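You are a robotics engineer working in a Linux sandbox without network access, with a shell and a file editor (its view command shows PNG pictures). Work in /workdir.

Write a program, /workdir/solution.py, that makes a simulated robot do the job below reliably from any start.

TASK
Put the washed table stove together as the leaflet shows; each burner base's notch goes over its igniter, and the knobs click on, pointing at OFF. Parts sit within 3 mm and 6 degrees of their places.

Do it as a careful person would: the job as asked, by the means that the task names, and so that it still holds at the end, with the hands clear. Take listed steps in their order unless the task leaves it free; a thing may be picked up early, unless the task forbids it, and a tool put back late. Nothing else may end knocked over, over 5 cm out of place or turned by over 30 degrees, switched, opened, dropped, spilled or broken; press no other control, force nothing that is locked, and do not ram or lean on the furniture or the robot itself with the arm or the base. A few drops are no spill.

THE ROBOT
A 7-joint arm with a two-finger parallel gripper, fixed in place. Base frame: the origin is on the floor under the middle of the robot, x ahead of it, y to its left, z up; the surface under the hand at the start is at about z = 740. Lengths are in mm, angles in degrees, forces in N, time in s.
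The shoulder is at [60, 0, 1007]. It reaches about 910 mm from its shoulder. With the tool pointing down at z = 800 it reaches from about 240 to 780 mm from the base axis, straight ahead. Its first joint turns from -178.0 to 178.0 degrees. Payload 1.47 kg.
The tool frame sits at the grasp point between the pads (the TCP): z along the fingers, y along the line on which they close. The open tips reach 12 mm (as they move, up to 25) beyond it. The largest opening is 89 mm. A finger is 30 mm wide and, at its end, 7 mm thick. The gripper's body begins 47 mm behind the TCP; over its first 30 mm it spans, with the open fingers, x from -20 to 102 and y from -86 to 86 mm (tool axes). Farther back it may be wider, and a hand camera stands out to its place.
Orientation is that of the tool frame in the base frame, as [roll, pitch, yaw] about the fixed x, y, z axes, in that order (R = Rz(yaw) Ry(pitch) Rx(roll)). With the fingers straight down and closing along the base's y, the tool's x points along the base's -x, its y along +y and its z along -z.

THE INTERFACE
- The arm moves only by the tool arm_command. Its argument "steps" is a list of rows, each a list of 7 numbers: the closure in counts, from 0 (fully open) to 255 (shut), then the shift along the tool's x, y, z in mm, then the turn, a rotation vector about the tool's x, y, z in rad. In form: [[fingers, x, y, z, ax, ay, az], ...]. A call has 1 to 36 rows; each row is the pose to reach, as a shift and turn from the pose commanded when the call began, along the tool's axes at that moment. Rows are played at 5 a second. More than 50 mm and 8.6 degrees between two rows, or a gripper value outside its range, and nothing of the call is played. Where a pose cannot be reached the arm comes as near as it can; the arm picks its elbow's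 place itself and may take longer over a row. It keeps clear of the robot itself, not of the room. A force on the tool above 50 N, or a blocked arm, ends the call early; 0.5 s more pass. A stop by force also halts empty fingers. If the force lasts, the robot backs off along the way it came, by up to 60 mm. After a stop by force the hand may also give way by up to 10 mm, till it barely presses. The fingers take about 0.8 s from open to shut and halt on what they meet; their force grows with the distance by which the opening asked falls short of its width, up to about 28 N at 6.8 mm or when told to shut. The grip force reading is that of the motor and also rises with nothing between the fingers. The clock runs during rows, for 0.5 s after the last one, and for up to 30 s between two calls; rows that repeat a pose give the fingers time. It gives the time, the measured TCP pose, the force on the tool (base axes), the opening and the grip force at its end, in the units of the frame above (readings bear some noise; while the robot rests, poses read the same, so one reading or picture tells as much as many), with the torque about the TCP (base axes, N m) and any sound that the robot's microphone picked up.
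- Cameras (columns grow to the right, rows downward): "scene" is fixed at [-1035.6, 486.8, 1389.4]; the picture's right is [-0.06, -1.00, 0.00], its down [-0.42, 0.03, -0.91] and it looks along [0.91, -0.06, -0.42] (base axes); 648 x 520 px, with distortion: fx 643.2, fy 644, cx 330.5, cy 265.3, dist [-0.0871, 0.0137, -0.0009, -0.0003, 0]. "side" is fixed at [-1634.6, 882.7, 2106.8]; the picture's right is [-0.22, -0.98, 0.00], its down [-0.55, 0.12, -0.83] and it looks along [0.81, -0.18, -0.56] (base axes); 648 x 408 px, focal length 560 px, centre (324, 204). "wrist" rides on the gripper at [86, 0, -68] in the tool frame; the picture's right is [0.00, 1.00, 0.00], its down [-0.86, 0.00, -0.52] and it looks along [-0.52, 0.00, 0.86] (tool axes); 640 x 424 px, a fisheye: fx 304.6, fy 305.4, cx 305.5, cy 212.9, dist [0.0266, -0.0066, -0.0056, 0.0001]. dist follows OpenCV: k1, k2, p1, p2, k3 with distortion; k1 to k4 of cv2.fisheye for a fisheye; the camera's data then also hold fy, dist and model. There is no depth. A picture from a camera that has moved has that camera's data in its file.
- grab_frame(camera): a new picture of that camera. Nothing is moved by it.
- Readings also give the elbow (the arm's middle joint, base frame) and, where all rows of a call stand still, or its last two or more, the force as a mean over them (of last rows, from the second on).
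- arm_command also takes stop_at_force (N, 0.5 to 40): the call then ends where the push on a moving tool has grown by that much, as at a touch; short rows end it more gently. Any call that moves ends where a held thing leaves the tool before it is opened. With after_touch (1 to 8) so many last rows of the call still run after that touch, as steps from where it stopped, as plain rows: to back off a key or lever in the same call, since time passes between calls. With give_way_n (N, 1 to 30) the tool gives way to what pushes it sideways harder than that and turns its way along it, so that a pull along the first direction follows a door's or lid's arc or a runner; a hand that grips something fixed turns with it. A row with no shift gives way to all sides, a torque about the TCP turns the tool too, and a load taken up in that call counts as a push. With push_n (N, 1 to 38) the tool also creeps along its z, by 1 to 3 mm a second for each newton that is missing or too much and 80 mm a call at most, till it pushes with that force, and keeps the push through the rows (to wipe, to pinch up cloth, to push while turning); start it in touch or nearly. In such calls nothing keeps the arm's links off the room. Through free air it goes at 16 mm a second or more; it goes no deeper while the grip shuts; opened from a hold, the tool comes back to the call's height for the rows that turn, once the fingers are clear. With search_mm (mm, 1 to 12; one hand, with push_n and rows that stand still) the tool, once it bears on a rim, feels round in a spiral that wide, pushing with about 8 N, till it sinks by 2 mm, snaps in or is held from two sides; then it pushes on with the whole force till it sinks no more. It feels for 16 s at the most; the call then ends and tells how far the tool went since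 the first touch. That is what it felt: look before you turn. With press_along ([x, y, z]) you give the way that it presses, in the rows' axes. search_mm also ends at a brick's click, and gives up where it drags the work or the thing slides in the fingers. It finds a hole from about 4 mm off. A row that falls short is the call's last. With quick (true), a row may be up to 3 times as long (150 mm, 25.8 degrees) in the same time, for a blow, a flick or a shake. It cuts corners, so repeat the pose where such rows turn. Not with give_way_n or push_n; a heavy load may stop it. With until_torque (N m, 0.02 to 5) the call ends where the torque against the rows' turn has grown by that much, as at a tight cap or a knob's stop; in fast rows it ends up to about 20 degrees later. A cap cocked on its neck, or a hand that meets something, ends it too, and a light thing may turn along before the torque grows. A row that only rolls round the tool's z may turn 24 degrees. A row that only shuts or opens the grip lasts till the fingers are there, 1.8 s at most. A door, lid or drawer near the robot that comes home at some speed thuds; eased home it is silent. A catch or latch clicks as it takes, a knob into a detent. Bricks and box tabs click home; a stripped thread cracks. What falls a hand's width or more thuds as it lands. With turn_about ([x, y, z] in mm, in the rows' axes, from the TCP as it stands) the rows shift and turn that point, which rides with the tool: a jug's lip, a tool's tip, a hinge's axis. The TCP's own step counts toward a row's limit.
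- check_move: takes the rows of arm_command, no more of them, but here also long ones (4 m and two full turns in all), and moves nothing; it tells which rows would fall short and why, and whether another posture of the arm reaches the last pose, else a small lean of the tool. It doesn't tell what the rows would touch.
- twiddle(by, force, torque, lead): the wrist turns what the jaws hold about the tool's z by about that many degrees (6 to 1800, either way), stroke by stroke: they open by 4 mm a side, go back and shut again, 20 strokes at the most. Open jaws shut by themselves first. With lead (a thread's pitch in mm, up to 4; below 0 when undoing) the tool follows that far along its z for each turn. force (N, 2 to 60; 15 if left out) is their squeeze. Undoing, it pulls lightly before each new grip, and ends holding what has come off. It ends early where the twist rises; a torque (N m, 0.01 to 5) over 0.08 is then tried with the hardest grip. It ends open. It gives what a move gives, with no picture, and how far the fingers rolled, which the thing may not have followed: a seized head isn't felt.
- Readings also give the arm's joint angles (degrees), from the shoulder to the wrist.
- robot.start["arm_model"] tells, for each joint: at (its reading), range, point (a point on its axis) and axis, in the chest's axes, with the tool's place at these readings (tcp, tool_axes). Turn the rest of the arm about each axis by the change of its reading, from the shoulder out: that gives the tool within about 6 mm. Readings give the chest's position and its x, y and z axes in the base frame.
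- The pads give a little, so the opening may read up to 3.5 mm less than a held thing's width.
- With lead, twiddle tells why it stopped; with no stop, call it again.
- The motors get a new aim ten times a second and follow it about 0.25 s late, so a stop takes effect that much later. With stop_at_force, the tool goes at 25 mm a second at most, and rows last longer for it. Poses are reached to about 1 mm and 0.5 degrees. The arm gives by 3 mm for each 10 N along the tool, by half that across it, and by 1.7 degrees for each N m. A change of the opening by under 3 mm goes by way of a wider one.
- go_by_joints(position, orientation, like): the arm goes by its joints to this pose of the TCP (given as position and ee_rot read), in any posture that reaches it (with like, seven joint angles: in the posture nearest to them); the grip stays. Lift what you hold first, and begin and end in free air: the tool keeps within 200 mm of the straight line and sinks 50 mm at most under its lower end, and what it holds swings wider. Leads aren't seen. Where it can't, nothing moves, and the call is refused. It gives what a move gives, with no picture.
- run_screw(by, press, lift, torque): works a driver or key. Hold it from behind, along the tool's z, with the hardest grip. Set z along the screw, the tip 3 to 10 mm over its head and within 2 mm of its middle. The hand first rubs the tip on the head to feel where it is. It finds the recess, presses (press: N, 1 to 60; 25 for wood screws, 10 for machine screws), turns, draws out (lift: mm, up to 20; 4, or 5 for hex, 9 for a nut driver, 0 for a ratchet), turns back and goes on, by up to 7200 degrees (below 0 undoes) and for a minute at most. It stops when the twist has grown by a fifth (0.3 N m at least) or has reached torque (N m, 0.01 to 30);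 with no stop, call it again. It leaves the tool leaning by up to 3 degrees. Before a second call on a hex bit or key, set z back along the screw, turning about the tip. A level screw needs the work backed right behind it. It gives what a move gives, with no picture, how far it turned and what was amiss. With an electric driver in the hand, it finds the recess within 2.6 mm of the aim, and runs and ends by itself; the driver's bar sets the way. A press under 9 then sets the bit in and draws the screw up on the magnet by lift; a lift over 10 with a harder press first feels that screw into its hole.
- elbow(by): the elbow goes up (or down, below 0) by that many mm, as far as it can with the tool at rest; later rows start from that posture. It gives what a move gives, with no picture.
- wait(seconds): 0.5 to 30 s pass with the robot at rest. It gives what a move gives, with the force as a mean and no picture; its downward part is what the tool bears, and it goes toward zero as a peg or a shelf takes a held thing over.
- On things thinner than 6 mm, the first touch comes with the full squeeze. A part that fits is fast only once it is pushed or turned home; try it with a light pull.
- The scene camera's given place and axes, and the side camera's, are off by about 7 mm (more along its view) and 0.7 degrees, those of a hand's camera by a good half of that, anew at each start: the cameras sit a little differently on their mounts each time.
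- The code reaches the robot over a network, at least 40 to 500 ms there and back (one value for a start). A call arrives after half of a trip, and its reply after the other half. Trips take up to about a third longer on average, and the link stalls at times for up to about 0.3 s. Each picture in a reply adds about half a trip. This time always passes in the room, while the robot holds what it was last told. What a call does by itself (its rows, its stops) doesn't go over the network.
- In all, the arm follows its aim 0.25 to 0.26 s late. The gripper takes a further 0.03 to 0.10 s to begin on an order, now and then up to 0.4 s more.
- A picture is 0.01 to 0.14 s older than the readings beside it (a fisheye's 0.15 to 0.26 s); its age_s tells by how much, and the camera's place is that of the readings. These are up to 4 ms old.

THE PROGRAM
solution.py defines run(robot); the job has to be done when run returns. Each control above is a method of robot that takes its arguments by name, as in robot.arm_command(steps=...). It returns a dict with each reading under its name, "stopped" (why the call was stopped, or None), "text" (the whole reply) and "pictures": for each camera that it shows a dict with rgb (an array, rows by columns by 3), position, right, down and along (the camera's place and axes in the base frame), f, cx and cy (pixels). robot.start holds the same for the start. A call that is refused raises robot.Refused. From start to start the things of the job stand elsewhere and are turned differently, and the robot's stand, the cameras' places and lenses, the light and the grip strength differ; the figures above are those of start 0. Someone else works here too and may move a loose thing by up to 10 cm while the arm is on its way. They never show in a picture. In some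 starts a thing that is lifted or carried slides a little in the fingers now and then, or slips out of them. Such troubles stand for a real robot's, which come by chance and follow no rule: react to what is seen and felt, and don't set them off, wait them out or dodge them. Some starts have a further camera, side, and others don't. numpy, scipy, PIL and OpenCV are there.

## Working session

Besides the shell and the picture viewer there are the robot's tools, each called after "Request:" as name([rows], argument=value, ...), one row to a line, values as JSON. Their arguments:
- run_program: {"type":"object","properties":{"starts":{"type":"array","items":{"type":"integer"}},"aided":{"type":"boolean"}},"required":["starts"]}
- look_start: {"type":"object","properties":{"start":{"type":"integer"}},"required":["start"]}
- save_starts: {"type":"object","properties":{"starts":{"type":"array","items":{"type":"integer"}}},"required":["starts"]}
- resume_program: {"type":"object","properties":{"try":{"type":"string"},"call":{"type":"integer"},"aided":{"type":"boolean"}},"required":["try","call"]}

Start 0 reads:
time_s: 0.0
position: [367.0, 139.4, 1118.8]
ee_rot: [180.0, 0.0, 180.0]
wrist_force: [0.2, 0.2, 0.3]
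torque: [0.05, 0.02, 0.01]
grip_width: 89.0
grasp_force: 0.1
joint angles: [69.0, -32.4, -30.9, 116.4, -16.0, 92.2, -138.3]
elbow: [42.1, -122.9, 1278.2]
chest position: [0.1, 0.1, 1007.0]
chest axes: [[1.0, 0.0, 0.0], [0.0, 1.0, 0.0], [0.0, 0.0, 1.0]]
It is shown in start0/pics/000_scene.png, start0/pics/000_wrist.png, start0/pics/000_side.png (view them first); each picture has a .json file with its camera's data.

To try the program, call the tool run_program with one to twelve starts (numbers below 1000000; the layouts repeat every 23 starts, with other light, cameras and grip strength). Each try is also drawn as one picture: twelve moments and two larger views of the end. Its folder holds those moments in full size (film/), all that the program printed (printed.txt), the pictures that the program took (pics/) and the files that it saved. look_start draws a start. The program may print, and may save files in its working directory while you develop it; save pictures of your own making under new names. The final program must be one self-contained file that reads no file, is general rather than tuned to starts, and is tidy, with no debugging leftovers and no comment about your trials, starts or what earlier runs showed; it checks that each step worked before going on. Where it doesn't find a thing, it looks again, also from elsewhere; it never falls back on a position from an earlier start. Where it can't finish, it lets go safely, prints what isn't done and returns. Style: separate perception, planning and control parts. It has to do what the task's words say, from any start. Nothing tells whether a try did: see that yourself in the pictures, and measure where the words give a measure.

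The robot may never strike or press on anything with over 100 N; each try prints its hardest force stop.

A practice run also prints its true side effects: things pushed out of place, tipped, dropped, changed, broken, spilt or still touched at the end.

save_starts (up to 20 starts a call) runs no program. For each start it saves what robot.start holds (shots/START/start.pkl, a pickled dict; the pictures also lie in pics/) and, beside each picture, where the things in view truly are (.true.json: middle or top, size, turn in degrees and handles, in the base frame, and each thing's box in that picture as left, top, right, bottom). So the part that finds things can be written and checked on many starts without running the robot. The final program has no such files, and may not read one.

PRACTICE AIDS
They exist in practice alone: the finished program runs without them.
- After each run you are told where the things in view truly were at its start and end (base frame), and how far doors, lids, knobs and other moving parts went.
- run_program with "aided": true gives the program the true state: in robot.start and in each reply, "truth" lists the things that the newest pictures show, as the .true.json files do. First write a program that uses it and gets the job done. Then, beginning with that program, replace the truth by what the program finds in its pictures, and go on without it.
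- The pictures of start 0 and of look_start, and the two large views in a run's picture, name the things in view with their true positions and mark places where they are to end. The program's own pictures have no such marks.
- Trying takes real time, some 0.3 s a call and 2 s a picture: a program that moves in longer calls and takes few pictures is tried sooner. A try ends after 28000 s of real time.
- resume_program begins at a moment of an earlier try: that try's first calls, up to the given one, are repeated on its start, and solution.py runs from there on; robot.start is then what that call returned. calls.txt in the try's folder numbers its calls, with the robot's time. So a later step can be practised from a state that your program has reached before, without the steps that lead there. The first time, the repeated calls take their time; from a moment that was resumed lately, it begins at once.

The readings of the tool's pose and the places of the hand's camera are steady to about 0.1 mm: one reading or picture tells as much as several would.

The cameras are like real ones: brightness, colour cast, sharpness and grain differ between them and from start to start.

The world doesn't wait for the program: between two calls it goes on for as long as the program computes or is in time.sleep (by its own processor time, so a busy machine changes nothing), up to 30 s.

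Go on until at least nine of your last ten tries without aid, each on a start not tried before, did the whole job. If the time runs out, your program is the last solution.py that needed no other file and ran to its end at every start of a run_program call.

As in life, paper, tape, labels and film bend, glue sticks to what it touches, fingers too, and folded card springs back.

```bash
cd /workdir; ls -laR . | head -50; cat start0/pics/*.json; nproc; python3 -c "import cv2, scipy, numpy; print(cv2.__version__, scipy.__version__, numpy.__version__)"; pip list 2>/dev/null
```

```text
.:
total 16
drwxr-xr-x  4 agent agent 4096 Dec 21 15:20 .
drwxr-xr-x 22 root  root  4096 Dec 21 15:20 ..
drwxr-xr-x  2 agent agent 4096 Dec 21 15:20 pics
drwxr-xr-x  3 agent agent 4096 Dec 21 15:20 start0

./pics:
total 8
drwxr-xr-x 2 agent agent 4096 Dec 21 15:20 .
drwxr-xr-x 4 agent agent 4096 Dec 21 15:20 ..

./start0:
total 12
drwxr-xr-x 3 agent agent 4096 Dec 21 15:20 .
drwxr-xr-x 4 agent agent 4096 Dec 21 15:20 ..
drwxr-xr-x 2 agent agent 4096 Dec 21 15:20 pics

./start0/pics:
total 1140
drwxr-xr-x 2 agent agent   4096 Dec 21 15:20 .
drwxr-xr-x 3 agent agent   4096 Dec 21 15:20 ..
-rw-r--r-- 1 agent agent    278 Jan  1  1970 000_scene.json
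-rw-r--r-- 1 agent agent 420440 Jan  1  1970 000_scene.png
-rw-r--r-- 1 agent agent    198 Jan  1  1970 000_side.json
-rw-r--r-- 1 agent agent 361149 Jan  1  1970 000_side.png
-rw-r--r-- 1 agent agent    271 Jan  1  1970 000_wrist.json
-rw-r--r-- 1 agent agent 357630 Jan  1  1970 000_wrist.png
{"position": [-1035.6, 486.8, 1389.4], "right": [-0.0617, -0.9981, 0.0], "down": [-0.4166, 0.0258, -0.9087], "along": [0.907, -0.0561, -0.4174], "f": 643.2, "cx": 330.5, "cy": 265.3, "fy": 644.0, "dist": [-0.0871, 0.0137, -0.0009, -0.0003, 0], "model": "radial", "age_s": 0.036}{"position": [-1634.6, 882.7, 2106.8], "right": [-0.2199, -0.9755, 0.0], "down": [-0.5501, 0.124, -0.8258], "along": [0.8056, -0.1816, -0.5639], "f": 560.5, "cx": 324.0, "cy": 204.0, "age_s": 0.018}{"position": [279.3, 138.7, 1186.7], "right": [-0.0008, 1.0, -0.0002], "down": [0.8561, 0.0008, 0.5167], "along": [0.5167, 0.0003, -0.8561], "f": 304.6, "cx": 305.5, "cy": 212.9, "fy": 305.4, "dist": [0.0266, -0.0066, -0.0056, 0.0001], "model": "fisheye", "age_s": 0.223}2
4.12.0 1.16.1 2.3.5
```

View /workdir/start0/pics/000_scene.png

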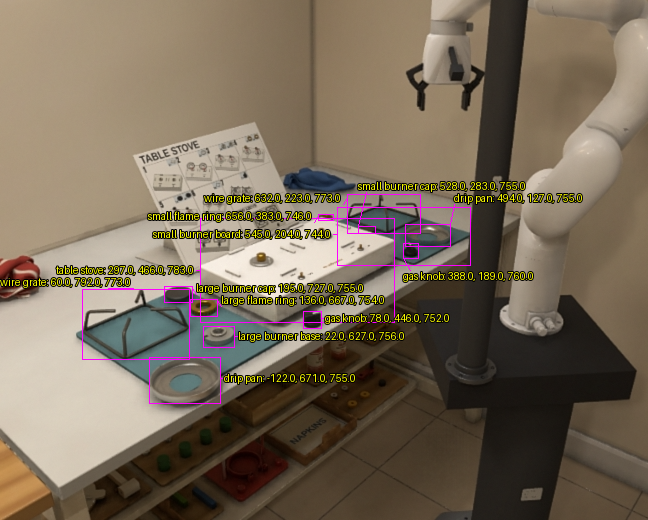

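View /workdir/start0/pics/000_wrist.png

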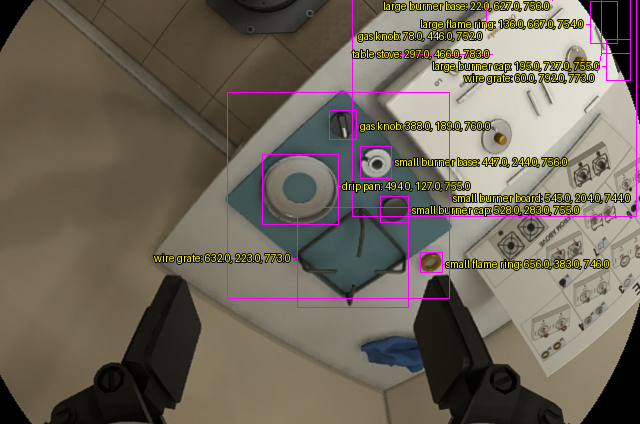

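View /workdir/start0/pics/000_side.png

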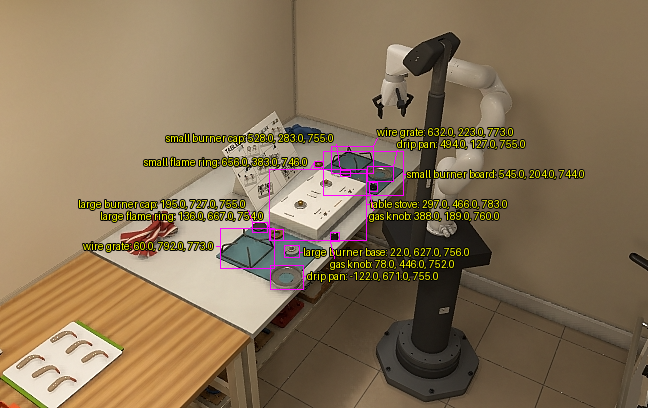

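Request:
save_starts(starts=[0,1,2,3,4,5,6,7,8,9,10,11])

```text
shots/0: start.pkl, pics/000_scene.true.json, pics/000_wrist.true.json, pics/000_side.true.json
shots/1: start.pkl, pics/000_scene.true.json, pics/000_wrist.true.json, pics/000_side.true.json
shots/2: start.pkl, pics/000_scene.true.json, pics/000_wrist.true.json, pics/000_side.true.json
shots/3: start.pkl, pics/000_scene.true.json, pics/000_wrist.true.json, pics/000_side.true.json
shots/4: start.pkl, pics/000_scene.true.json, pics/000_wrist.true.json, pics/000_side.true.json
shots/5: start.pkl, pics/000_scene.true.json, pics/000_wrist.true.json, pics/000_side.true.json
shots/6: start.pkl, pics/000_scene.true.json, pics/000_wrist.true.json, pics/000_side.true.json
shots/7: start.pkl, pics/000_scene.true.json, pics/000_wrist.true.json, pics/000_side.true.json
shots/8: start.pkl, pics/000_scene.true.json, pics/000_wrist.true.json, pics/000_side.true.json
shots/9: start.pkl, pics/000_scene.true.json, pics/000_wrist.true.json, pics/000_side.true.json
shots/10: start.pkl, pics/000_scene.true.json, pics/000_wrist.true.json, pics/000_side.true.json
shots/11: start.pkl, pics/000_scene.true.json, pics/000_wrist.true.json, pics/000_side.true.json
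```

Request:
look_start(start=1)

```text
time_s: 0.0
position: [225.7, 293.2, 1011.1]
ee_rot: [-180.0, 0.0, -180.0]
wrist_force: [-0.4, -0.6, -0.3]
torque: [-0.03, 0.0, -0.03]
grip_width: 88.6
grasp_force: 0.0
joint angles: [61.5, -27.5, -0.8, 135.7, -0.4, 71.8, -119.1]
elbow: [16.8, -78.8, 1290.1]
chest position: [-0.0, -0.1, 1007.1]
chest axes: [[1.0, 0.0, 0.0], [0.0, 1.0, 0.0], [0.0, 0.0, 1.0]]
pictures: runs/002_start1/pics/000_scene.png, runs/002_start1/pics/000_wrist.png, runs/002_start1/pics/000_side.png
```

```bash
cd /workdir; python3 -c "
import json
for c in ['scene','wrist']:
  d=json.load(open('shots/0/pics/000_%s.true.json'%c))
  print(type(d))
  for t in (d if isinstance(d,list) else d.items()): print(t)
import pickle
s=pickle.load(open('shots/0/start.pkl','rb'))
for k,v in s.items():
  if k!='pictures': print(k,':',v)
for k,v in s['pictures'].items(): print(k,{a:b for a,b in v.items() if a!='rgb'})
"; ls shots/0/pics; free -g; which gcc g++ cc
```

```text
<class 'dict'>
('time_s', 0.0)
('things', [{'name': 'table stove', 'centre': [297.0, 466.0, 783.0], 'size': [400.0, 253.0, 86.0], 'yaw': -45.0, 'tilt': 0, 'foot_top_z': [740.0, 826.0], 'box': [200, 218, 394, 322]}, {'name': 'drip pan', 'centre': [-122.0, 671.0, 755.0], 'size': [119.0, 116.0, 14.0], 'yaw': -167.0, 'tilt': 0, 'foot_top_z': [748.0, 762.0], 'box': [149, 357, 220, 403]}, {'name': 'large burner base', 'centre': [22.0, 627.0, 756.0], 'size': [57.0, 57.0, 17.0], 'yaw': -156.0, 'tilt': 0, 'foot_top_z': [748.0, 765.0], 'box': [203, 326, 234, 347]}, {'name': 'large flame ring', 'centre': [136.0, 667.0, 754.0], 'size': [54.0, 54.0, 12.0], 'yaw': -44.0, 'tilt': 0, 'foot_top_z': [748.0, 760.0], 'box': [190, 299, 217, 316]}, {'name': 'large burner cap', 'centre': [195.0, 727.0, 755.0], 'size': [58.0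, 58.0, 14.0], 'yaw': -44.0, 'tilt': 0, 'foot_top_z': [748.0, 762.0], 'box': [164, 286, 192, 302]}, {'name': 'wire grate', 'centre': [60.0, 792.0, 773.0], 'size': [155.0, 155.0, 50.0], 'yaw': -44.0, 'tilt': 0, 'foot_top_z': [748.0, 797.0], 'box': [82, 289, 189, 359]}, {'name': 'drip pan', 'centre': [494.0, 127.0, 755.0], 'size': [119.0, 116.0, 14.0], 'yaw': 51.0, 'tilt': 0, 'foot_top_z': [748.0, 762.0], 'box': [405, 224, 450, 246]}, {'name': 'small burner base', 'centre': [447.0, 244.0, 756.0], 'size': [45.0, 45.0, 17.0], 'yaw': -22.0, 'tilt': 0, 'foot_top_z': [748.0, 765.0]}, {'name': 'small flame ring', 'centre': [656.0, 383.0, 746.0], 'size': [42.0, 42.0, 12.0], 'yaw': -93.0, 'tilt': 0, 'foot_top_z': [740.0, 752.0], 'box': [318, 214, 333, 220]}, {'name': 'small burner cap', 'centre': [528.0, 283.0, 755.0], 'size': [46.0, 46.0, 14.0], 'yaw': -135.0, 'tilt': 0, 'foot_top_z': [748.0, 762.0], 'box': [358, 226, 375, 233]}, {'name': 'wire grate', 'centre': [632.0, 223.0, 773.0], 'size': [155.0, 155.0, 50.0], 'yaw': -47.0, 'tilt': 0, 'foot_top_z': [748.0, 797.0], 'box': [347, 194, 420, 233]}, {'name': 'gas knob', 'centre': [78.0, 446.0, 752.0], 'size': [36.0, 35.0, 24.0], 'yaw': -161.0, 'tilt': 0, 'foot_top_z': [740.0, 764.0], 'box': [303, 311, 321, 328]}, {'name': 'gas knob', 'centre': [388.0, 189.0, 760.0], 'size': [36.0, 35.0, 24.0], 'yaw': -77.0, 'tilt': 0, 'foot_top_z': [748.0, 772.0], 'box': [403, 243, 418, 258]}, {'name': 'small burner board', 'centre': [545.0, 204.0, 744.0], 'size': [262.0, 322.0, 8.0], 'yaw': -47.0, 'tilt': 0, 'foot_top_z': [740.0, 748.0], 'box': [337, 207, 470, 265]}])
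<class 'dict'>
('time_s', 0.0)
('things', [{'name': 'table stove', 'centre': [297.0, 466.0, 783.0], 'size': [400.0, 253.0, 86.0], 'yaw': -45.0, 'tilt': 0, 'foot_top_z': [740.0, 826.0], 'box': [352, -111, 636, 216]}, {'name': 'drip pan', 'centre': [-122.0, 671.0, 755.0], 'size': [119.0, 116.0, 14.0], 'yaw': -167.0, 'tilt': 0, 'foot_top_z': [748.0, 762.0]}, {'name': 'large burner base', 'centre': [22.0, 627.0, 756.0], 'size': [57.0, 57.0, 17.0], 'yaw': -156.0, 'tilt': 0, 'foot_top_z': [748.0, 765.0], 'box': [556, -69, 601, -17]}, {'name': 'large flame ring', 'centre': [136.0, 667.0, 754.0], 'size': [54.0, 54.0, 12.0], 'yaw': -44.0, 'tilt': 0, 'foot_top_z': [748.0, 760.0], 'box': [590, 1, 617, 43]}, {'name': 'large burner cap', 'centre': [195.0, 727.0, 755.0], 'size': [58.0, 58.0, 14.0], 'yaw': -44.0, 'tilt': 0, 'foot_top_z': [748.0, 762.0], 'box': [606, 39, 630, 80]}, {'name': 'wire grate', 'centre': [60.0, 792.0, 773.0], 'size': [155.0, 155.0, 50.0], 'yaw': -44.0, 'tilt': 0, 'foot_top_z': [748.0, 797.0], 'box': [601, -12, 630, 53]}, {'name': 'drip pan', 'centre': [494.0, 127.0, 755.0], 'size': [119.0, 116.0, 14.0], 'yaw': 51.0, 'tilt': 0, 'foot_top_z': [748.0, 762.0], 'box': [262, 154, 338, 224]}, {'name': 'small burner base', 'centre': [447.0, 244.0, 756.0], 'size': [45.0, 45.0, 17.0], 'yaw': -22.0, 'tilt': 0, 'foot_top_z': [748.0, 765.0], 'box': [360, 146, 391, 178]}, {'name': 'small flame ring', 'centre': [656.0, 383.0, 746.0], 'size': [42.0, 42.0, 12.0], 'yaw': -93.0, 'tilt': 0, 'foot_top_z': [740.0, 752.0], 'box': [420, 252, 442, 272]}, {'name': 'small burner cap', 'centre': [528.0, 283.0, 755.0], 'size': [46.0, 46.0, 14.0], 'yaw': -135.0, 'tilt': 0, 'foot_top_z': [748.0, 762.0], 'box': [380, 196, 408, 222]}, {'name': 'wire grate', 'centre': [632.0, 223.0, 773.0], 'size':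 [155.0, 155.0, 50.0], 'yaw': -47.0, 'tilt': 0, 'foot_top_z': [748.0, 797.0], 'box': [297, 207, 408, 307]}, {'name': 'gas knob', 'centre': [78.0, 446.0, 752.0], 'size': [36.0, 35.0, 24.0], 'yaw': -161.0, 'tilt': 0, 'foot_top_z': [740.0, 764.0], 'box': [489, -69, 534, -29]}, {'name': 'gas knob', 'centre': [388.0, 189.0, 760.0], 'size': [36.0, 35.0, 24.0], 'yaw': -77.0, 'tilt': 0, 'foot_top_z': [748.0, 772.0], 'box': [329, 110, 356, 139]}, {'name': 'small burner board', 'centre': [545.0, 204.0, 744.0], 'size': [262.0, 322.0, 8.0], 'yaw': -47.0, 'tilt': 0, 'foot_top_z': [740.0, 748.0], 'box': [227, 92, 449, 298]}])
stopped : None
text : time_s: 0.0
position: [367.0, 139.4, 1118.8]
ee_rot: [180.0, 0.0, 180.0]
wrist_force: [0.2, 0.2, 0.3]
torque: [0.05, 0.02, 0.01]
grip_width: 89.0
grasp_force: 0.1
joint angles: [69.0, -32.4, -30.9, 116.4, -16.0, 92.2, -138.3]
elbow: [42.1, -122.9, 1278.2]
chest position: [0.1, 0.1, 1007.0]
chest axes: [[1.0, 0.0, 0.0], [0.0, 1.0, 0.0], [0.0, 0.0, 1.0]]
time_s : 0.0
position : [367.0, 139.4, 1118.8]
ee_rot : [180.0, 0.0, 180.0]
wrist_force : [0.2, 0.2, 0.3]
torque : [0.05, 0.02, 0.01]
grip_width : 89.0
grasp_force : 0.1
joint angles : [69.0, -32.4, -30.9, 116.4, -16.0, 92.2, -138.3]
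elbow : [42.1, -122.9, 1278.2]
chest position : [0.1, 0.1, 1007.0]
chest axes : [[1.0, 0.0, 0.0], [0.0, 1.0, 0.0], [0.0, 0.0, 1.0]]
arm_model : {'at': [69.05, -32.44, -30.87, 116.39, -15.97, 92.17, -138.34], 'range': [[-175.0, 175.0], [-116.0, 118.0], [-175.0, 175.0], [-3.0, 181.0], [-175.0, 175.0], [-95.0, 178.0], [-175.0, 175.0]], 'point': [[60.0, 0.0, 0.0], [60.0, 0.0, 0.0], [3.8, -146.8, 247.3], [42.6, -120.9, 271.5], [310.4, 88.8, 358.7], [310.4, 88.8, 358.7], [367.1, 139.4, 261.6]], 'axis': [[0.0, 0.0, 1.0], [-0.9339, 0.3576, 0.0], [-0.1918, -0.5009, 0.844], [-0.6467, 0.7113, 0.2752], [0.7465, 0.6643, 0.0372], [-0.6648, 0.747, 0.0003], [-0.0006, -0.0002, -1.0]], 'slides': [False, False, False, False, False, False, False], 'tcp': [367.0, 139.3, 111.8], 'tool_axes': [[-1.0, 0.0, 0.0006], [0.0, 1.0, -0.0002], [-0.0006, -0.0002, -1.0]]}
scene {'position': array([-1035.6,   486.8,  1389.4]), 'right': array([-0.0617, -0.9981,  0.    ]), 'down': array([-0.4166,  0.0258, -0.9087]), 'along': array([ 0.907 , -0.0561, -0.4174]), 'f': 643.2, 'cx': 330.5, 'cy': 265.3, 'fy': 644.0, 'dist': array([-0.0871,  0.0137, -0.0009, -0.0003,  0.    ]), 'model': 'radial', 'age_s': 0.036}
wrist {'position': array([ 279.3,  138.7, 1186.7]), 'right': array([-8.e-04,  1.e+00, -2.e-04]), 'down': array([8.561e-01, 8.000e-04, 5.167e-01]), 'along': array([ 5.167e-01,  3.000e-04, -8.561e-01]), 'f': 304.6, 'cx': 305.5, 'cy': 212.9, 'fy': 305.4, 'dist': array([ 0.0266, -0.0066, -0.0056,  0.0001]), 'model': 'fisheye', 'age_s': 0.223}
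side {'position': array([-1634.6,   882.7,  2106.8]), 'right': array([-0.2199, -0.9755,  0.    ]), 'down': array([-0.5501,  0.124 , -0.8258]), 'along': array([ 0.8056, -0.1816, -0.5639]), 'f': 560.5, 'cx': 324.0, 'cy': 204.0, 'age_s': 0.018}
000_scene.json
000_scene.png
000_scene.true.json
000_side.json
000_side.png
000_side.true.json
000_wrist.json
000_wrist.png
000_wrist.true.json
               total        used        free      shared  buff/cache   available
Mem:               3           0           3           0           0           3
Swap:              0           0           0which: no gcc in (/usr/local/sbin:/usr/local/bin:/usr/sbin:/usr/bin:/sbin:/bin)
which: no g++ in (/usr/local/sbin:/usr/local/bin:/usr/sbin:/usr/bin:/sbin:/bin)
which: no cc in (/usr/local/sbin:/usr/local/bin:/usr/sbin:/usr/bin:/sbin:/bin)
```

View /workdir/runs/002_start1/pics/000_scene.png

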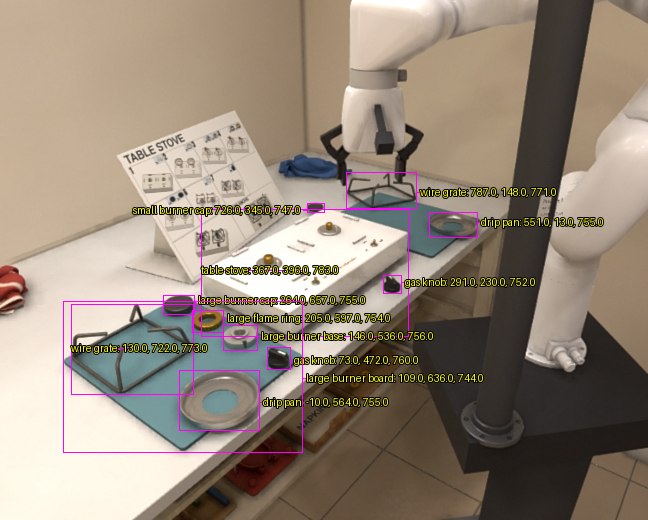

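View /workdir/runs/002_start1/pics/000_wrist.png

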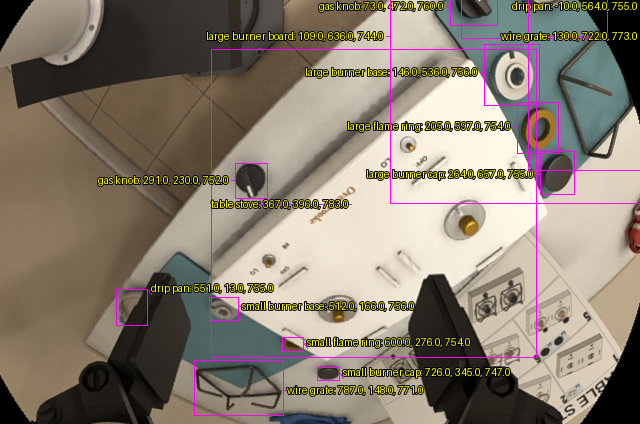

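Request:
save_starts(starts=[12,13,14,15,16,17,18,19,20,21,22])

```text
shots/12: start.pkl, pics/000_scene.true.json, pics/000_wrist.true.json, pics/000_side.true.json
shots/13: start.pkl, pics/000_scene.true.json, pics/000_wrist.true.json, pics/000_side.true.json
shots/14: start.pkl, pics/000_scene.true.json, pics/000_wrist.true.json, pics/000_side.true.json
shots/15: start.pkl, pics/000_scene.true.json, pics/000_wrist.true.json, pics/000_side.true.json
shots/16: start.pkl, pics/000_scene.true.json, pics/000_wrist.true.json, pics/000_side.true.json
shots/17: start.pkl, pics/000_scene.true.json, pics/000_wrist.true.json, pics/000_side.true.json
shots/18: start.pkl, pics/000_scene.true.json, pics/000_wrist.true.json, pics/000_side.true.json
shots/19: start.pkl, pics/000_scene.true.json, pics/000_wrist.true.json, pics/000_side.true.json
shots/20: start.pkl, pics/000_scene.true.json, pics/000_wrist.true.json, pics/000_side.true.json
shots/21: start.pkl, pics/000_scene.true.json, pics/000_wrist.true.json, pics/000_side.true.json
shots/22: start.pkl, pics/000_scene.true.json, pics/000_wrist.true.json, pics/000_side.true.json
```

```bash
cd /workdir; cat > tab.py <<'E'
import json,pickle,numpy as np,cv2,glob
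ims=[];ws=[]
for s in range(23):
  T={}
  for f in glob.glob(f'shots/{s}/pics/*.true.json'):
    for t in json.load(open(f))['things']: T[(t['name'],tuple(t['centre']))]=t
  st=[t for t in T.values() if t['name']=='table stove'][0]
  S=pickle.load(open(f'shots/{s}/start.pkl','rb'))
  print('==',s,'stove',st['centre'],st['size'],st['yaw'],st['foot_top_z'],'tcp',S['position'],S['ee_rot'],list(S['pictures']), S['chest position'], S['joint angles'])
  a=np.radians(st['yaw']);R=np.array([[np.cos(a),np.sin(a)],[-np.sin(a),np.cos(a)]])
  out=[]
  for t in T.values():
    if t is st: continue
    p=R@(np.array(t['centre'][:2])-st['centre'][:2])
    out.append('%s(%d,%d,z%d,y%d,t%d,r%d)'%(t['name'].replace('burner ','').replace('large','L').replace('small','S'),p[0],p[1],t['foot_top_z'][0],(t['yaw']-st['yaw']+180)%360-180,t['tilt'],np.hypot(*t['centre'][:2])))
  print('   ',' '.join(out))
  ims.append(cv2.resize(S['pictures']['scene']['rgb'][...,::-1],(486,390),interpolation=cv2.INTER_AREA))
  ws.append(cv2.resize(S['pictures']['wrist']['rgb'][...,::-1],(480,318),interpolation=cv2.INTER_AREA))
for n,L in (('scenes',ims),('wrists',ws)):
  L.append(L[0]*0)
  for h in range(2):
    cv2.imwrite(f'pics/{n}{h}.png',np.vstack([np.hstack(L[h*12+r*4:h*12+r*4+4]) for r in range(3)]))
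E
python3 tab.py
```

```text
== 0 stove [297.0, 466.0, 783.0] [400.0, 253.0, 86.0] -45.0 [740.0, 826.0] tcp [367.0, 139.4, 1118.8] [180.0, 0.0, 180.0] ['scene', 'wrist', 'side'] [0.1, 0.1, 1007.0] [69.0, -32.4, -30.9, 116.4, -16.0, 92.2, -138.3]
    drip pan(-441,-151,z748,y-122,t0,r682) L base(-308,-80,z748,y-111,t0,r627) L flame ring(-255,28,z748,y1,t0,r680) L cap(-256,112,z748,y1,t0,r752) wire grate(-398,62,z748,y1,t0,r794) drip pan(379,-100,z748,y96,t0,r510) S base(263,-50,z748,y23,t0,r509) S flame ring(312,195,z740,y-48,t0,r759) S cap(292,33,z748,y-90,t0,r599) wire grate(408,65,z748,y-2,t0,r670) gas knob(-140,-168,z740,y-116,t0,r452) gas knob(260,-131,z748,y-32,t0,r431) S board(360,-9,z740,y-2,t0,r581)
== 1 stove [367.0, 396.0, 783.0] [400.0, 253.0, 86.0] -45.0 [740.0, 826.0] tcp [225.7, 293.2, 1011.1] [-180.0, 0.0, -180.0] ['scene', 'wrist', 'side'] [-0.0, -0.1, 1007.1] [61.5, -27.5, -0.8, 135.7, -0.4, 71.8, -119.1]
    drip pan(-385,-147,z748,y93,t0,r564) L base(-255,-57,z748,y-24,t0,r555) L flame ring(-256,27,z748,y1,t0,r631) L cap(-257,111,z748,y1,t0,r708) wire grate(-398,62,z748,y1,t0,r733) drip pan(400,-140,z748,y-75,t0,r551) S base(265,-60,z748,y25,t0,r538) S flame ring(249,79,z748,y142,t0,r660) S cap(289,217,z740,y90,t0,r803) wire grate(472,121,z740,y-26,t3,r800) gas knob(-261,-154,z748,y-173,t0,r477) gas knob(63,-171,z740,y-29,t0,r370) L board(-352,-12,z740,y1,t0,r645)
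== 2 stove [283.0, 452.0, 783.0] [400.0, 253.0, 86.0] -46.0 [740.0, 826.0] tcp [409.8, -16.1, 1075.5] [180.0, 0.0, -180.0] ['scene', 'wrist', 'side'] [-0.1, 0.1, 1007.0] [77.3, -52.4, -49.4, 120.0, -37.4, 98.1, -144.3]
    drip pan(-412,-128,z748,y-132,t0,r666) L base(-275,-81,z748,y67,t0,r594) L flame ring(-260,51,z748,y1,t0,r689) L cap(-261,134,z748,y1,t0,r760) wire grate(-402,84,z748,y1,t0,r802) drip pan(487,-19,z736,y36,t8,r614) S base(265,-8,z748,y154,t0,r526) S flame ring(257,218,z740,y120,t0,r746) S cap(255,143,z748,y1,t0,r673) wire grate(397,165,z748,y-171,t0,r733) gas knob(-289,-160,z737,y-145,t20,r550) gas knob(338,-153,z740,y-174,t17,r420) S board(353,21,z740,y1,t0,r583)
== 3 stove [289.0, 461.0, 783.0] [400.0, 253.0, 86.0] -44.0 [740.0, 826.0] tcp [382.2, 320.5, 1081.7] [-180.0, 0.0, -180.0] ['scene', 'wrist', 'side'] [-0.1, -0.0, 1006.9] [43.7, -4.7, 1.1, 103.3, 0.1, 81.4, -135.2]
    drip pan(-418,-113,z748,y-58,t0,r676) L base(-258,-36,z748,y-26,t0,r618) L flame ring(-256,49,z748,y-1,t0,r689) L cap(-255,133,z748,y-1,t0,r760) wire grate(-397,87,z748,y-1,t0,r802) drip pan(395,-96,z748,y-1,t0,r519) S base(260,-44,z748,y24,t0,r509) S flame ring(306,43,z748,y-29,t0,r607) S cap(301,151,z748,y167,t0,r709) wire grate(459,82,z748,y-16,t0,r706) gas knob(-281,-143,z748,y-92,t0,r553) gas knob(241,-132,z748,y-98,t0,r420) S board(356,-1,z740,y-1,t0,r583)
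== 4 stove [539.0, 170.0, 783.0] [400.0, 253.0, 86.0] -90.0 [740.0, 826.0] tcp [430.4, 16.3, 1015.7] [-180.0, 0.0, -180.0] ['scene', 'wrist', 'side'] [-0.0, 0.2, 1006.8] [79.8, -48.4, -56.2, 126.6, -38.6, 86.4, -142.2]
    drip pan(-395,-97,z748,y0,t0,r716) L base(-259,-48,z748,y-25,t0,r651) L flame ring(-259,36,z748,y0,t0,r717) L cap(-259,120,z748,y0,t0,r786) wire grate(-400,72,z748,y0,t0,r835) drip pan(397,-148,z748,y148,t0,r452) S base(273,-27,z748,y-178,t0,r522) S flame ring(90,-171,z740,y163,t0,r376) S cap(259,119,z748,y0,t0,r664) wire grate(423,144,z740,y-119,t5,r729) gas knob(-288,-162,z748,y-32,t0,r592) gas knob(212,-179,z740,y-38,t0,r362) S board(355,-4,z740,y0,t0,r566)
== 5 stove [367.0, 396.0, 783.0] [400.0, 253.0, 86.0] -45.0 [740.0, 826.0] tcp [424.1, 192.2, 1069.8] [-180.0, 0.0, -180.0] ['scene', 'wrist', 'side'] [0.1, 0.1, 1007.1] [67.5, -16.3, -34.2, 113.6, -9.2, 80.1, -144.0]
    drip pan(-405,-140,z748,y-99,t0,r583) L base(-279,-54,z748,y-103,t0,r570) L flame ring(-258,35,z748,y0,t0,r639) L cap(-258,119,z748,y0,t0,r715) wire grate(-399,71,z748,y0,t0,r741) drip pan(429,-36,z748,y14,t0,r648) S base(279,-53,z748,y111,t0,r551) S flame ring(84,-173,z740,y176,t0,r371) S cap(255,108,z748,y2,t0,r688) wire grate(370,173,z740,y-90,t4,r794) gas knob(-294,-164,z748,y173,t0,r489) gas knob(318,-149,z748,y-36,t0,r490) S board(356,-11,z740,y2,t0,r625)
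== 6 stove [358.0, 383.0, 783.0] [400.0, 253.0, 86.0] -44.0 [740.0, 826.0] tcp [153.2, 465.0, 1088.3] [180.0, 0.0, 180.0] ['scene', 'wrist', 'side'] [-0.1, 0.1, 1007.0] [78.4, -0.7, 0.3, 97.8, 0.0, 82.9, -101.3]
    drip pan(-406,-110,z748,y141,t0,r586) L base(-262,-29,z748,y-26,t0,r564) L flame ring(-260,55,z748,y-1,t0,r639) L cap(-258,139,z748,y-1,t0,r715) wire grate(-400,93,z748,y-1,t0,r741) drip pan(408,-112,z748,y94,t0,r574) S base(256,-42,z748,y24,t0,r541) S flame ring(299,45,z748,y35,t0,r639) S cap(288,113,z748,y90,t0,r696) wire grate(480,95,z740,y-72,t5,r778) gas knob(-281,-138,z748,y-161,t0,r482) gas knob(255,-122,z748,y-31,t0,r471) L board(-356,16,z740,y-1,t0,r652)
== 7 stove [540.0, 170.0, 783.0] [400.0, 253.0, 86.0] -90.0 [740.0, 826.0] tcp [393.1, 361.3, 1062.8] [180.0, 0.0, 180.0] ['scene', 'wrist', 'side'] [-0.0, 0.1, 1007.0] [46.0, 2.4, 1.3, 98.4, -0.1, 79.2, -132.6]
    drip pan(-424,-143,z748,y91,t0,r713) L base(-259,-49,z748,y-25,t0,r651) L flame ring(-259,35,z748,y0,t0,r717) L cap(-259,119,z748,y0,t0,r786) wire grate(-400,71,z748,y0,t0,r835) drip pan(416,-115,z748,y-83,t0,r491) S base(256,-15,z748,y-66,t0,r531) S flame ring(5,-192,z740,y45,t0,r384) S cap(305,219,z740,y141,t0,r771) wire grate(485,61,z740,y108,t5,r679) gas knob(-259,-184,z740,y59,t0,r556) gas knob(303,-139,z748,y74,t0,r422) L board(-355,-4,z740,y0,t0,r749)
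== 8 stove [431.0, -403.0, 783.0] [400.0, 253.0, 86.0] -135.0 [740.0, 826.0] tcp [240.0, -264.9, 1053.6] [-180.0, 0.0, -180.0] ['scene', 'wrist', 'side'] [0.2, -0.0, 1006.9] [-54.6, -31.1, -0.9, 131.4, -0.5, 79.8, 124.7]
    drip pan(-444,-123,z748,y123,t0,r658) L base(-259,-50,z748,y-25,t0,r607) L flame ring(-132,-177,z740,y-117,t0,r439) L cap(-259,119,z748,y0,t0,r762) wire grate(-400,70,z748,y0,t0,r782) drip pan(416,-119,z748,y143,t0,r615) S base(258,-49,z748,y25,t0,r590) S flame ring(258,35,z748,y0,t0,r669) S cap(258,118,z748,y0,t0,r747) wire grate(459,137,z740,y129,t4,r849) gas knob(-284,-161,z748,y-160,t0,r525) gas knob(233,-111,z748,y2,t0,r523)
== 9 stove [367.0, 396.0, 783.0] [400.0, 253.0, 86.0] -45.0 [740.0, 826.0] tcp [367.6, 281.0, 1077.9] [-180.0, 0.0, -180.0] ['scene', 'wrist', 'side'] [-0.1, 0.2, 1006.9] [40.9, -12.1, 1.4, 111.5, 0.3, 80.6, -137.8]
    drip pan(-391,-145,z748,y28,t0,r570) L base(-258,-49,z748,y-25,t0,r564) L flame ring(-258,35,z748,y0,t0,r639) L cap(-258,119,z748,y0,t0,r715) wire grate(-399,71,z748,y0,t0,r741) drip pan(469,-142,z748,y-28,t0,r599) S base(252,-30,z748,y25,t0,r559) S flame ring(286,193,z740,y-120,t0,r779) S cap(259,119,z748,y0,t0,r701) wire grate(459,123,z740,y-147,t4,r794) gas knob(-168,-174,z740,y120,t0,r411) gas knob(288,-140,z748,y29,t0,r481) S board(355,-4,z740,y0,t0,r630) table stove leaflet(4,285,z740,y1,t0,r825)
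== 10 stove [539.0, 20.0, 783.0] [400.0, 253.0, 86.0] -90.0 [740.0, 826.0] tcp [437.2, -151.4, 1061.1] [-180.0, 0.0, 180.0] ['scene', 'wrist', 'side'] [-0.1, -0.0, 1007.0] [-46.2, -15.3, 21.1, 116.2, 5.6, 78.2, 153.1]
    drip pan(-412,-141,z748,y-179,t0,r586) L base(-264,-88,z748,y155,t0,r532) L flame ring(-259,36,z748,y0,t0,r639) L cap(-259,120,z748,y0,t0,r715) wire grate(-400,72,z748,y0,t0,r741) drip pan(387,-129,z748,y55,t0,r550) S base(260,-57,z748,y-49,t0,r538) S flame ring(126,-179,z740,y1,t0,r375) S cap(256,223,z740,y-57,t0,r798) wire grate(493,105,z740,y-39,t3,r799) gas knob(-197,-180,z740,y-16,t0,r419) gas knob(258,-159,z748,y-47,t0,r448) S board(355,-4,z740,y0,t0,r631)
== 11 stove [332.0, 431.0, 783.0] [400.0, 253.0, 86.0] -45.0 [740.0, 826.0] tcp [445.0, 197.5, 1086.4] [-180.0, 0.0, -180.0] ['scene', 'wrist', 'side'] [-0.0, 0.2, 1007.2] [54.0, -9.8, -24.2, 106.9, -4.1, 82.1, -149.3]
    drip pan(-422,-145,z748,y-109,t0,r630) L base(-258,-49,z748,y-25,t0,r590) L flame ring(-258,35,z748,y0,t0,r662) L cap(-259,119,z748,y0,t0,r736) wire grate(-399,71,z748,y0,t0,r770) drip pan(482,-132,z748,y26,t0,r580) S base(287,-89,z748,y-163,t0,r499) S flame ring(126,-178,z740,y-180,t0,r365) S cap(253,202,z740,y174,t0,r764) wire grate(408,96,z748,y60,t0,r720) gas knob(-239,-181,z740,y4,t15,r473) gas knob(258,-175,z738,y64,t20,r410) S board(354,-4,z740,y0,t0,r606)
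== 12 stove [346.0, 383.0, 783.0] [400.0, 253.0, 86.0] -44.0 [740.0, 826.0] tcp [306.9, 350.1, 1082.8] [-180.0, 0.0, -180.0] ['scene', 'wrist', 'side'] [-0.0, 0.0, 1006.9] [54.4, -9.7, 0.4, 108.4, 0.1, 81.3, -125.2]
    drip pan(-398,-92,z748,y126,t0,r593) L base(-268,-45,z748,y-3,t0,r550) L flame ring(-252,63,z748,y-1,t0,r639) L cap(-249,147,z748,y-1,t0,r715) wire grate(-392,102,z748,y-1,t0,r741) drip pan(458,-87,z748,y-38,t0,r615) S base(321,-81,z748,y27,t0,r529) S flame ring(278,70,z748,y-149,t0,r641) S cap(267,138,z748,y-1,t0,r701) wire grate(447,126,z740,y-22,t4,r773) gas knob(-238,-116,z748,y-177,t0,r474) gas knob(252,-143,z748,y-147,t0,r440)
== 13 stove [539.0, 120.0, 783.0] [400.0, 253.0, 86.0] -90.0 [740.0, 826.0] tcp [462.6, 11.5, 1026.3] [180.0, 0.0, -179.9] ['scene', 'wrist', 'side'] [0.1, 0.0, 1006.8] [81.6, 68.0, -121.1, 116.8, 55.3, 105.0, 133.9]
    drip pan(-395,-97,z748,y0,t0,r678) L base(-259,-48,z748,y-25,t0,r619) L flame ring(-259,36,z748,y0,t0,r688) L cap(-259,120,z748,y0,t0,r760) wire grate(-400,72,z748,y0,t0,r802) drip pan(473,-17,z748,y176,t0,r630) S base(266,-17,z748,y71,t0,r542) S flame ring(292,-131,z748,y-84,t0,r442) S cap(259,119,z748,y0,t0,r673) wire grate(398,162,z740,y155,t4,r755) gas knob(-254,-184,z740,y-64,t0,r514) gas knob(151,-167,z740,y-80,t0,r373) S board(355,-4,z740,y0,t0,r584) table stove leaflet(21,309,z740,y9,t0,r853)
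== 14 stove [438.0, 396.0, 783.0] [400.0, 253.0, 86.0] -45.0 [740.0, 826.0] tcp [387.2, -60.5, 1087.8] [-180.0, 0.0, 180.0] ['scene', 'wrist', 'side'] [0.1, 0.1, 1006.9] [64.3, -51.1, -45.2, 120.7, -33.9, 98.7, -153.7]
    drip pan(-422,-135,z748,y172,t0,r600) L base(-258,-49,z748,y-25,t0,r586) L flame ring(-258,35,z748,y0,t0,r665) L cap(-258,118,z748,y0,t0,r744) wire grate(-399,71,z748,y0,t0,r757) drip pan(400,-115,z748,y6,t0,r639) S base(275,-34,z748,y28,t0,r633) S flame ring(283,-115,z748,y48,t0,r568) S cap(337,62,z748,y39,t0,r748) wire grate(464,126,z740,y-178,t4,r870) gas knob(-267,-159,z748,y87,t0,r491) gas knob(110,-168,z740,y-166,t0,r444)
== 15 stove [440.0, 20.0, 783.0] [400.0, 253.0, 86.0] -90.0 [740.0, 826.0] tcp [210.6, -299.3, 1081.3] [-180.0, 0.0, 180.0] ['scene', 'wrist', 'side'] [-0.0, -0.1, 1007.1] [-60.6, -27.8, -2.0, 124.4, -0.9, 83.4, 117.7]
    drip pan(-453,-144,z748,y-164,t0,r557) L base(-259,-49,z748,y-25,t0,r479) L flame ring(-259,35,z748,y0,t0,r550) L cap(-259,119,z748,y0,t0,r624) wire grate(-400,71,z748,y0,t0,r661) drip pan(498,-100,z738,y-74,t7,r586) S base(376,-79,z748,y94,t0,r507) S flame ring(259,34,z748,y0,t0,r531) S cap(311,208,z740,y139,t0,r711) wire grate(482,99,z740,y104,t4,r710) gas knob(-233,-175,z739,y16,t19,r365) gas knob(241,-160,z748,y53,t0,r356) S board(355,-5,z740,y0,t0,r549)
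== 16 stove [297.0, 396.0, 783.0] [400.0, 253.0, 86.0] -45.0 [740.0, 826.0] tcp [394.6, 80.3, 1065.4] [-180.0, 0.0, -180.0] ['scene', 'wrist', 'side'] [0.2, -0.1, 1007.1] [84.5, -47.3, -47.0, 123.5, -32.6, 92.5, -133.2]
    drip pan(-394,-98,z748,y0,t0,r607) L base(-247,-32,z748,y90,t0,r556) L flame ring(-258,35,z748,y0,t0,r619) L cap(-258,118,z748,y0,t0,r691) wire grate(-400,70,z748,y0,t0,r731) drip pan(465,-96,z748,y-122,t0,r558) S base(259,-50,z748,y25,t0,r478) S flame ring(258,35,z748,y0,t0,r558) S cap(258,118,z748,y0,t0,r637) wire grate(396,167,z740,y-160,t4,r734) gas knob(-294,-131,z748,y150,t0,r511) gas knob(325,-67,z748,y-95,t0,r493) S board(354,-5,z740,y0,t0,r561)
== 17 stove [332.0, 431.0, 783.0] [400.0, 253.0, 86.0] -45.0 [740.0, 826.0] tcp [174.3, 373.2, 1097.7] [-180.0, 0.0, -180.0] ['scene', 'wrist', 'side'] [-0.0, 0.1, 1007.0] [73.5, -16.8, -0.4, 112.7, -0.1, 84.1, -106.9]
    drip pan(-454,-78,z748,y-91,t0,r698) L base(-290,-92,z748,y-71,t0,r574) L flame ring(-263,5,z748,y173,t0,r638) L cap(-259,119,z748,y0,t0,r736) wire grate(-399,71,z748,y0,t0,r770) drip pan(408,-147,z748,y-141,t0,r518) S base(265,-79,z748,y-135,t0,r499) S flame ring(241,15,z748,y84,t0,r581) S cap(261,113,z748,y-1,t0,r680) wire grate(426,99,z748,y72,t0,r731) gas knob(-268,-190,z740,y21,t0,r486) gas knob(250,-183,z738,y154,t18,r398)
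== 18 stove [261.0, 431.0, 783.0] [400.0, 253.0, 86.0] -45.0 [740.0, 826.0] tcp [106.3, 477.2, 1070.6] [-180.0, 0.0, 180.0] ['scene', 'wrist', 'side'] [0.0, 0.1, 1007.0] [84.3, 0.0, 0.2, 99.9, 0.0, 80.1, -95.5]
    drip pan(-388,-135,z748,y-78,t0,r619) L base(-258,-49,z748,y-25,t0,r580) L flame ring(-258,35,z748,y0,t0,r647) L cap(-258,120,z748,y0,t0,r717) wire grate(-399,71,z748,y0,t0,r764) drip pan(420,-127,z748,y160,t0,r470) S base(292,-71,z748,y94,t0,r451) S flame ring(74,-183,z740,y79,t0,r308) S cap(259,119,z748,y0,t0,r624) wire grate(480,127,z740,y-169,t3,r714) gas knob(-240,-176,z738,y-66,t18,r477) gas knob(205,-166,z740,y110,t0,r334) L board(-354,-4,z740,y0,t0,r679)
== 19 stove [297.0, 396.0, 783.0] [400.0, 253.0, 86.0] -45.0 [740.0, 826.0] tcp [369.9, 278.3, 1085.2] [180.0, 0.0, 180.0] ['scene', 'wrist', 'side'] [-0.1, 0.0, 1007.0] [40.1, -12.0, 1.6, 110.3, 0.3, 81.7, -138.4]
    drip pan(-455,-96,z748,y41,t0,r656) L base(-260,-33,z748,y-25,t0,r564) L flame ring(-260,51,z748,y0,t0,r634) L cap(-260,136,z748,y0,t0,r708) wire grate(-401,87,z748,y0,t0,r745) drip pan(420,-114,z748,y-32,t0,r513) S base(248,-49,z748,y-111,t0,r475) S flame ring(266,221,z740,y76,t0,r738) S cap(258,118,z748,y0,t0,r637) wire grate(451,142,z740,y55,t4,r738) gas knob(-258,-183,z740,y-20,t0,r449) gas knob(289,-154,z748,y128,t0,r401) S board(354,-5,z740,y0,t0,r561) table stove leaflet(-1,306,z740,y5,t0,r800)
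== 20 stove [403.0, 360.0, 783.0] [400.0, 253.0, 86.0] -45.0 [740.0, 826.0] tcp [388.4, 47.9, 1085.4] [-180.0, 0.0, 180.0] ['scene', 'wrist', 'side'] [0.1, 0.0, 1007.1] [76.9, -47.1, -43.5, 121.9, -30.4, 95.2, -139.1]
    drip pan(-411,-138,z748,y94,t0,r553) L base(-275,-47,z748,y-101,t0,r549) L flame ring(-259,36,z748,y0,t0,r619) L cap(-259,119,z748,y0,t0,r697) wire grate(-400,71,z748,y0,t0,r714) drip pan(487,-78,z737,y-159,t7,r693) S base(255,-166,z748,y-58,t0,r469) S flame ring(373,-186,z748,y25,t0,r536) S cap(263,231,z740,y-140,t0,r825) wire grate(394,141,z740,y-177,t5,r802) gas knob(-205,-165,z740,y-111,t0,r412) gas knob(154,-185,z740,y99,t0,r399) S board(349,-28,z740,y0,t0,r636)
== 21 stove [342.0, 444.0, 783.0] [400.0, 253.0, 86.0] -43.0 [740.0, 826.0] tcp [460.8, 156.3, 1055.9] [-180.0, 0.0, 180.0] ['scene', 'wrist', 'side'] [0.1, 0.0, 1006.7] [96.9, -25.7, -62.2, 111.7, -22.8, 81.7, -139.3]
    drip pan(-445,-57,z748,y-15,t0,r706) L base(-263,-31,z748,y-174,t0,r614) L flame ring(-254,78,z748,y-2,t0,r706) L cap(-251,162,z748,y-2,t0,r781) wire grate(-394,119,z748,y-2,t0,r811) drip pan(388,4,z748,y76,t0,r654) S base(260,-25,z748,y23,t0,r571) S flame ring(430,-136,z748,y139,t0,r566) S cap(255,126,z748,y-156,t0,r713) wire grate(391,185,z740,y-97,t5,r817) gas knob(-251,-139,z738,y39,t15,r516) gas knob(306,-130,z748,y49,t0,r496) S board(357,16,z740,y-2,t0,r650)
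== 22 stove [261.0, 431.0, 783.0] [400.0, 253.0, 86.0] -45.0 [740.0, 826.0] tcp [401.3, 271.8, 1047.0] [-180.0, 0.0, 180.0] ['scene', 'wrist', 'side'] [0.0, -0.1, 1006.9] [39.2, -8.3, -0.6, 112.8, -0.1, 75.5, -141.4]
    drip pan(-480,-107,z748,y79,t0,r712) L base(-260,-101,z748,y-77,t0,r543) L flame ring(-258,35,z748,y0,t0,r647) L cap(-258,120,z748,y0,t0,r717) wire grate(-399,71,z748,y0,t0,r764) drip pan(439,-143,z748,y38,t0,r470) S base(253,-90,z748,y139,t0,r420) S flame ring(264,80,z748,y-136,t0,r587) S cap(277,166,z731,y-123,t26,r674) wire grate(444,115,z740,y40,t5,r686) gas knob(-236,-178,z739,y104,t17,r473) gas knob(179,-183,z740,y56,t0,r311) S board(354,-4,z740,y0,t0,r538) table stove leaflet(-2,287,z740,y5,t0,r786)
```

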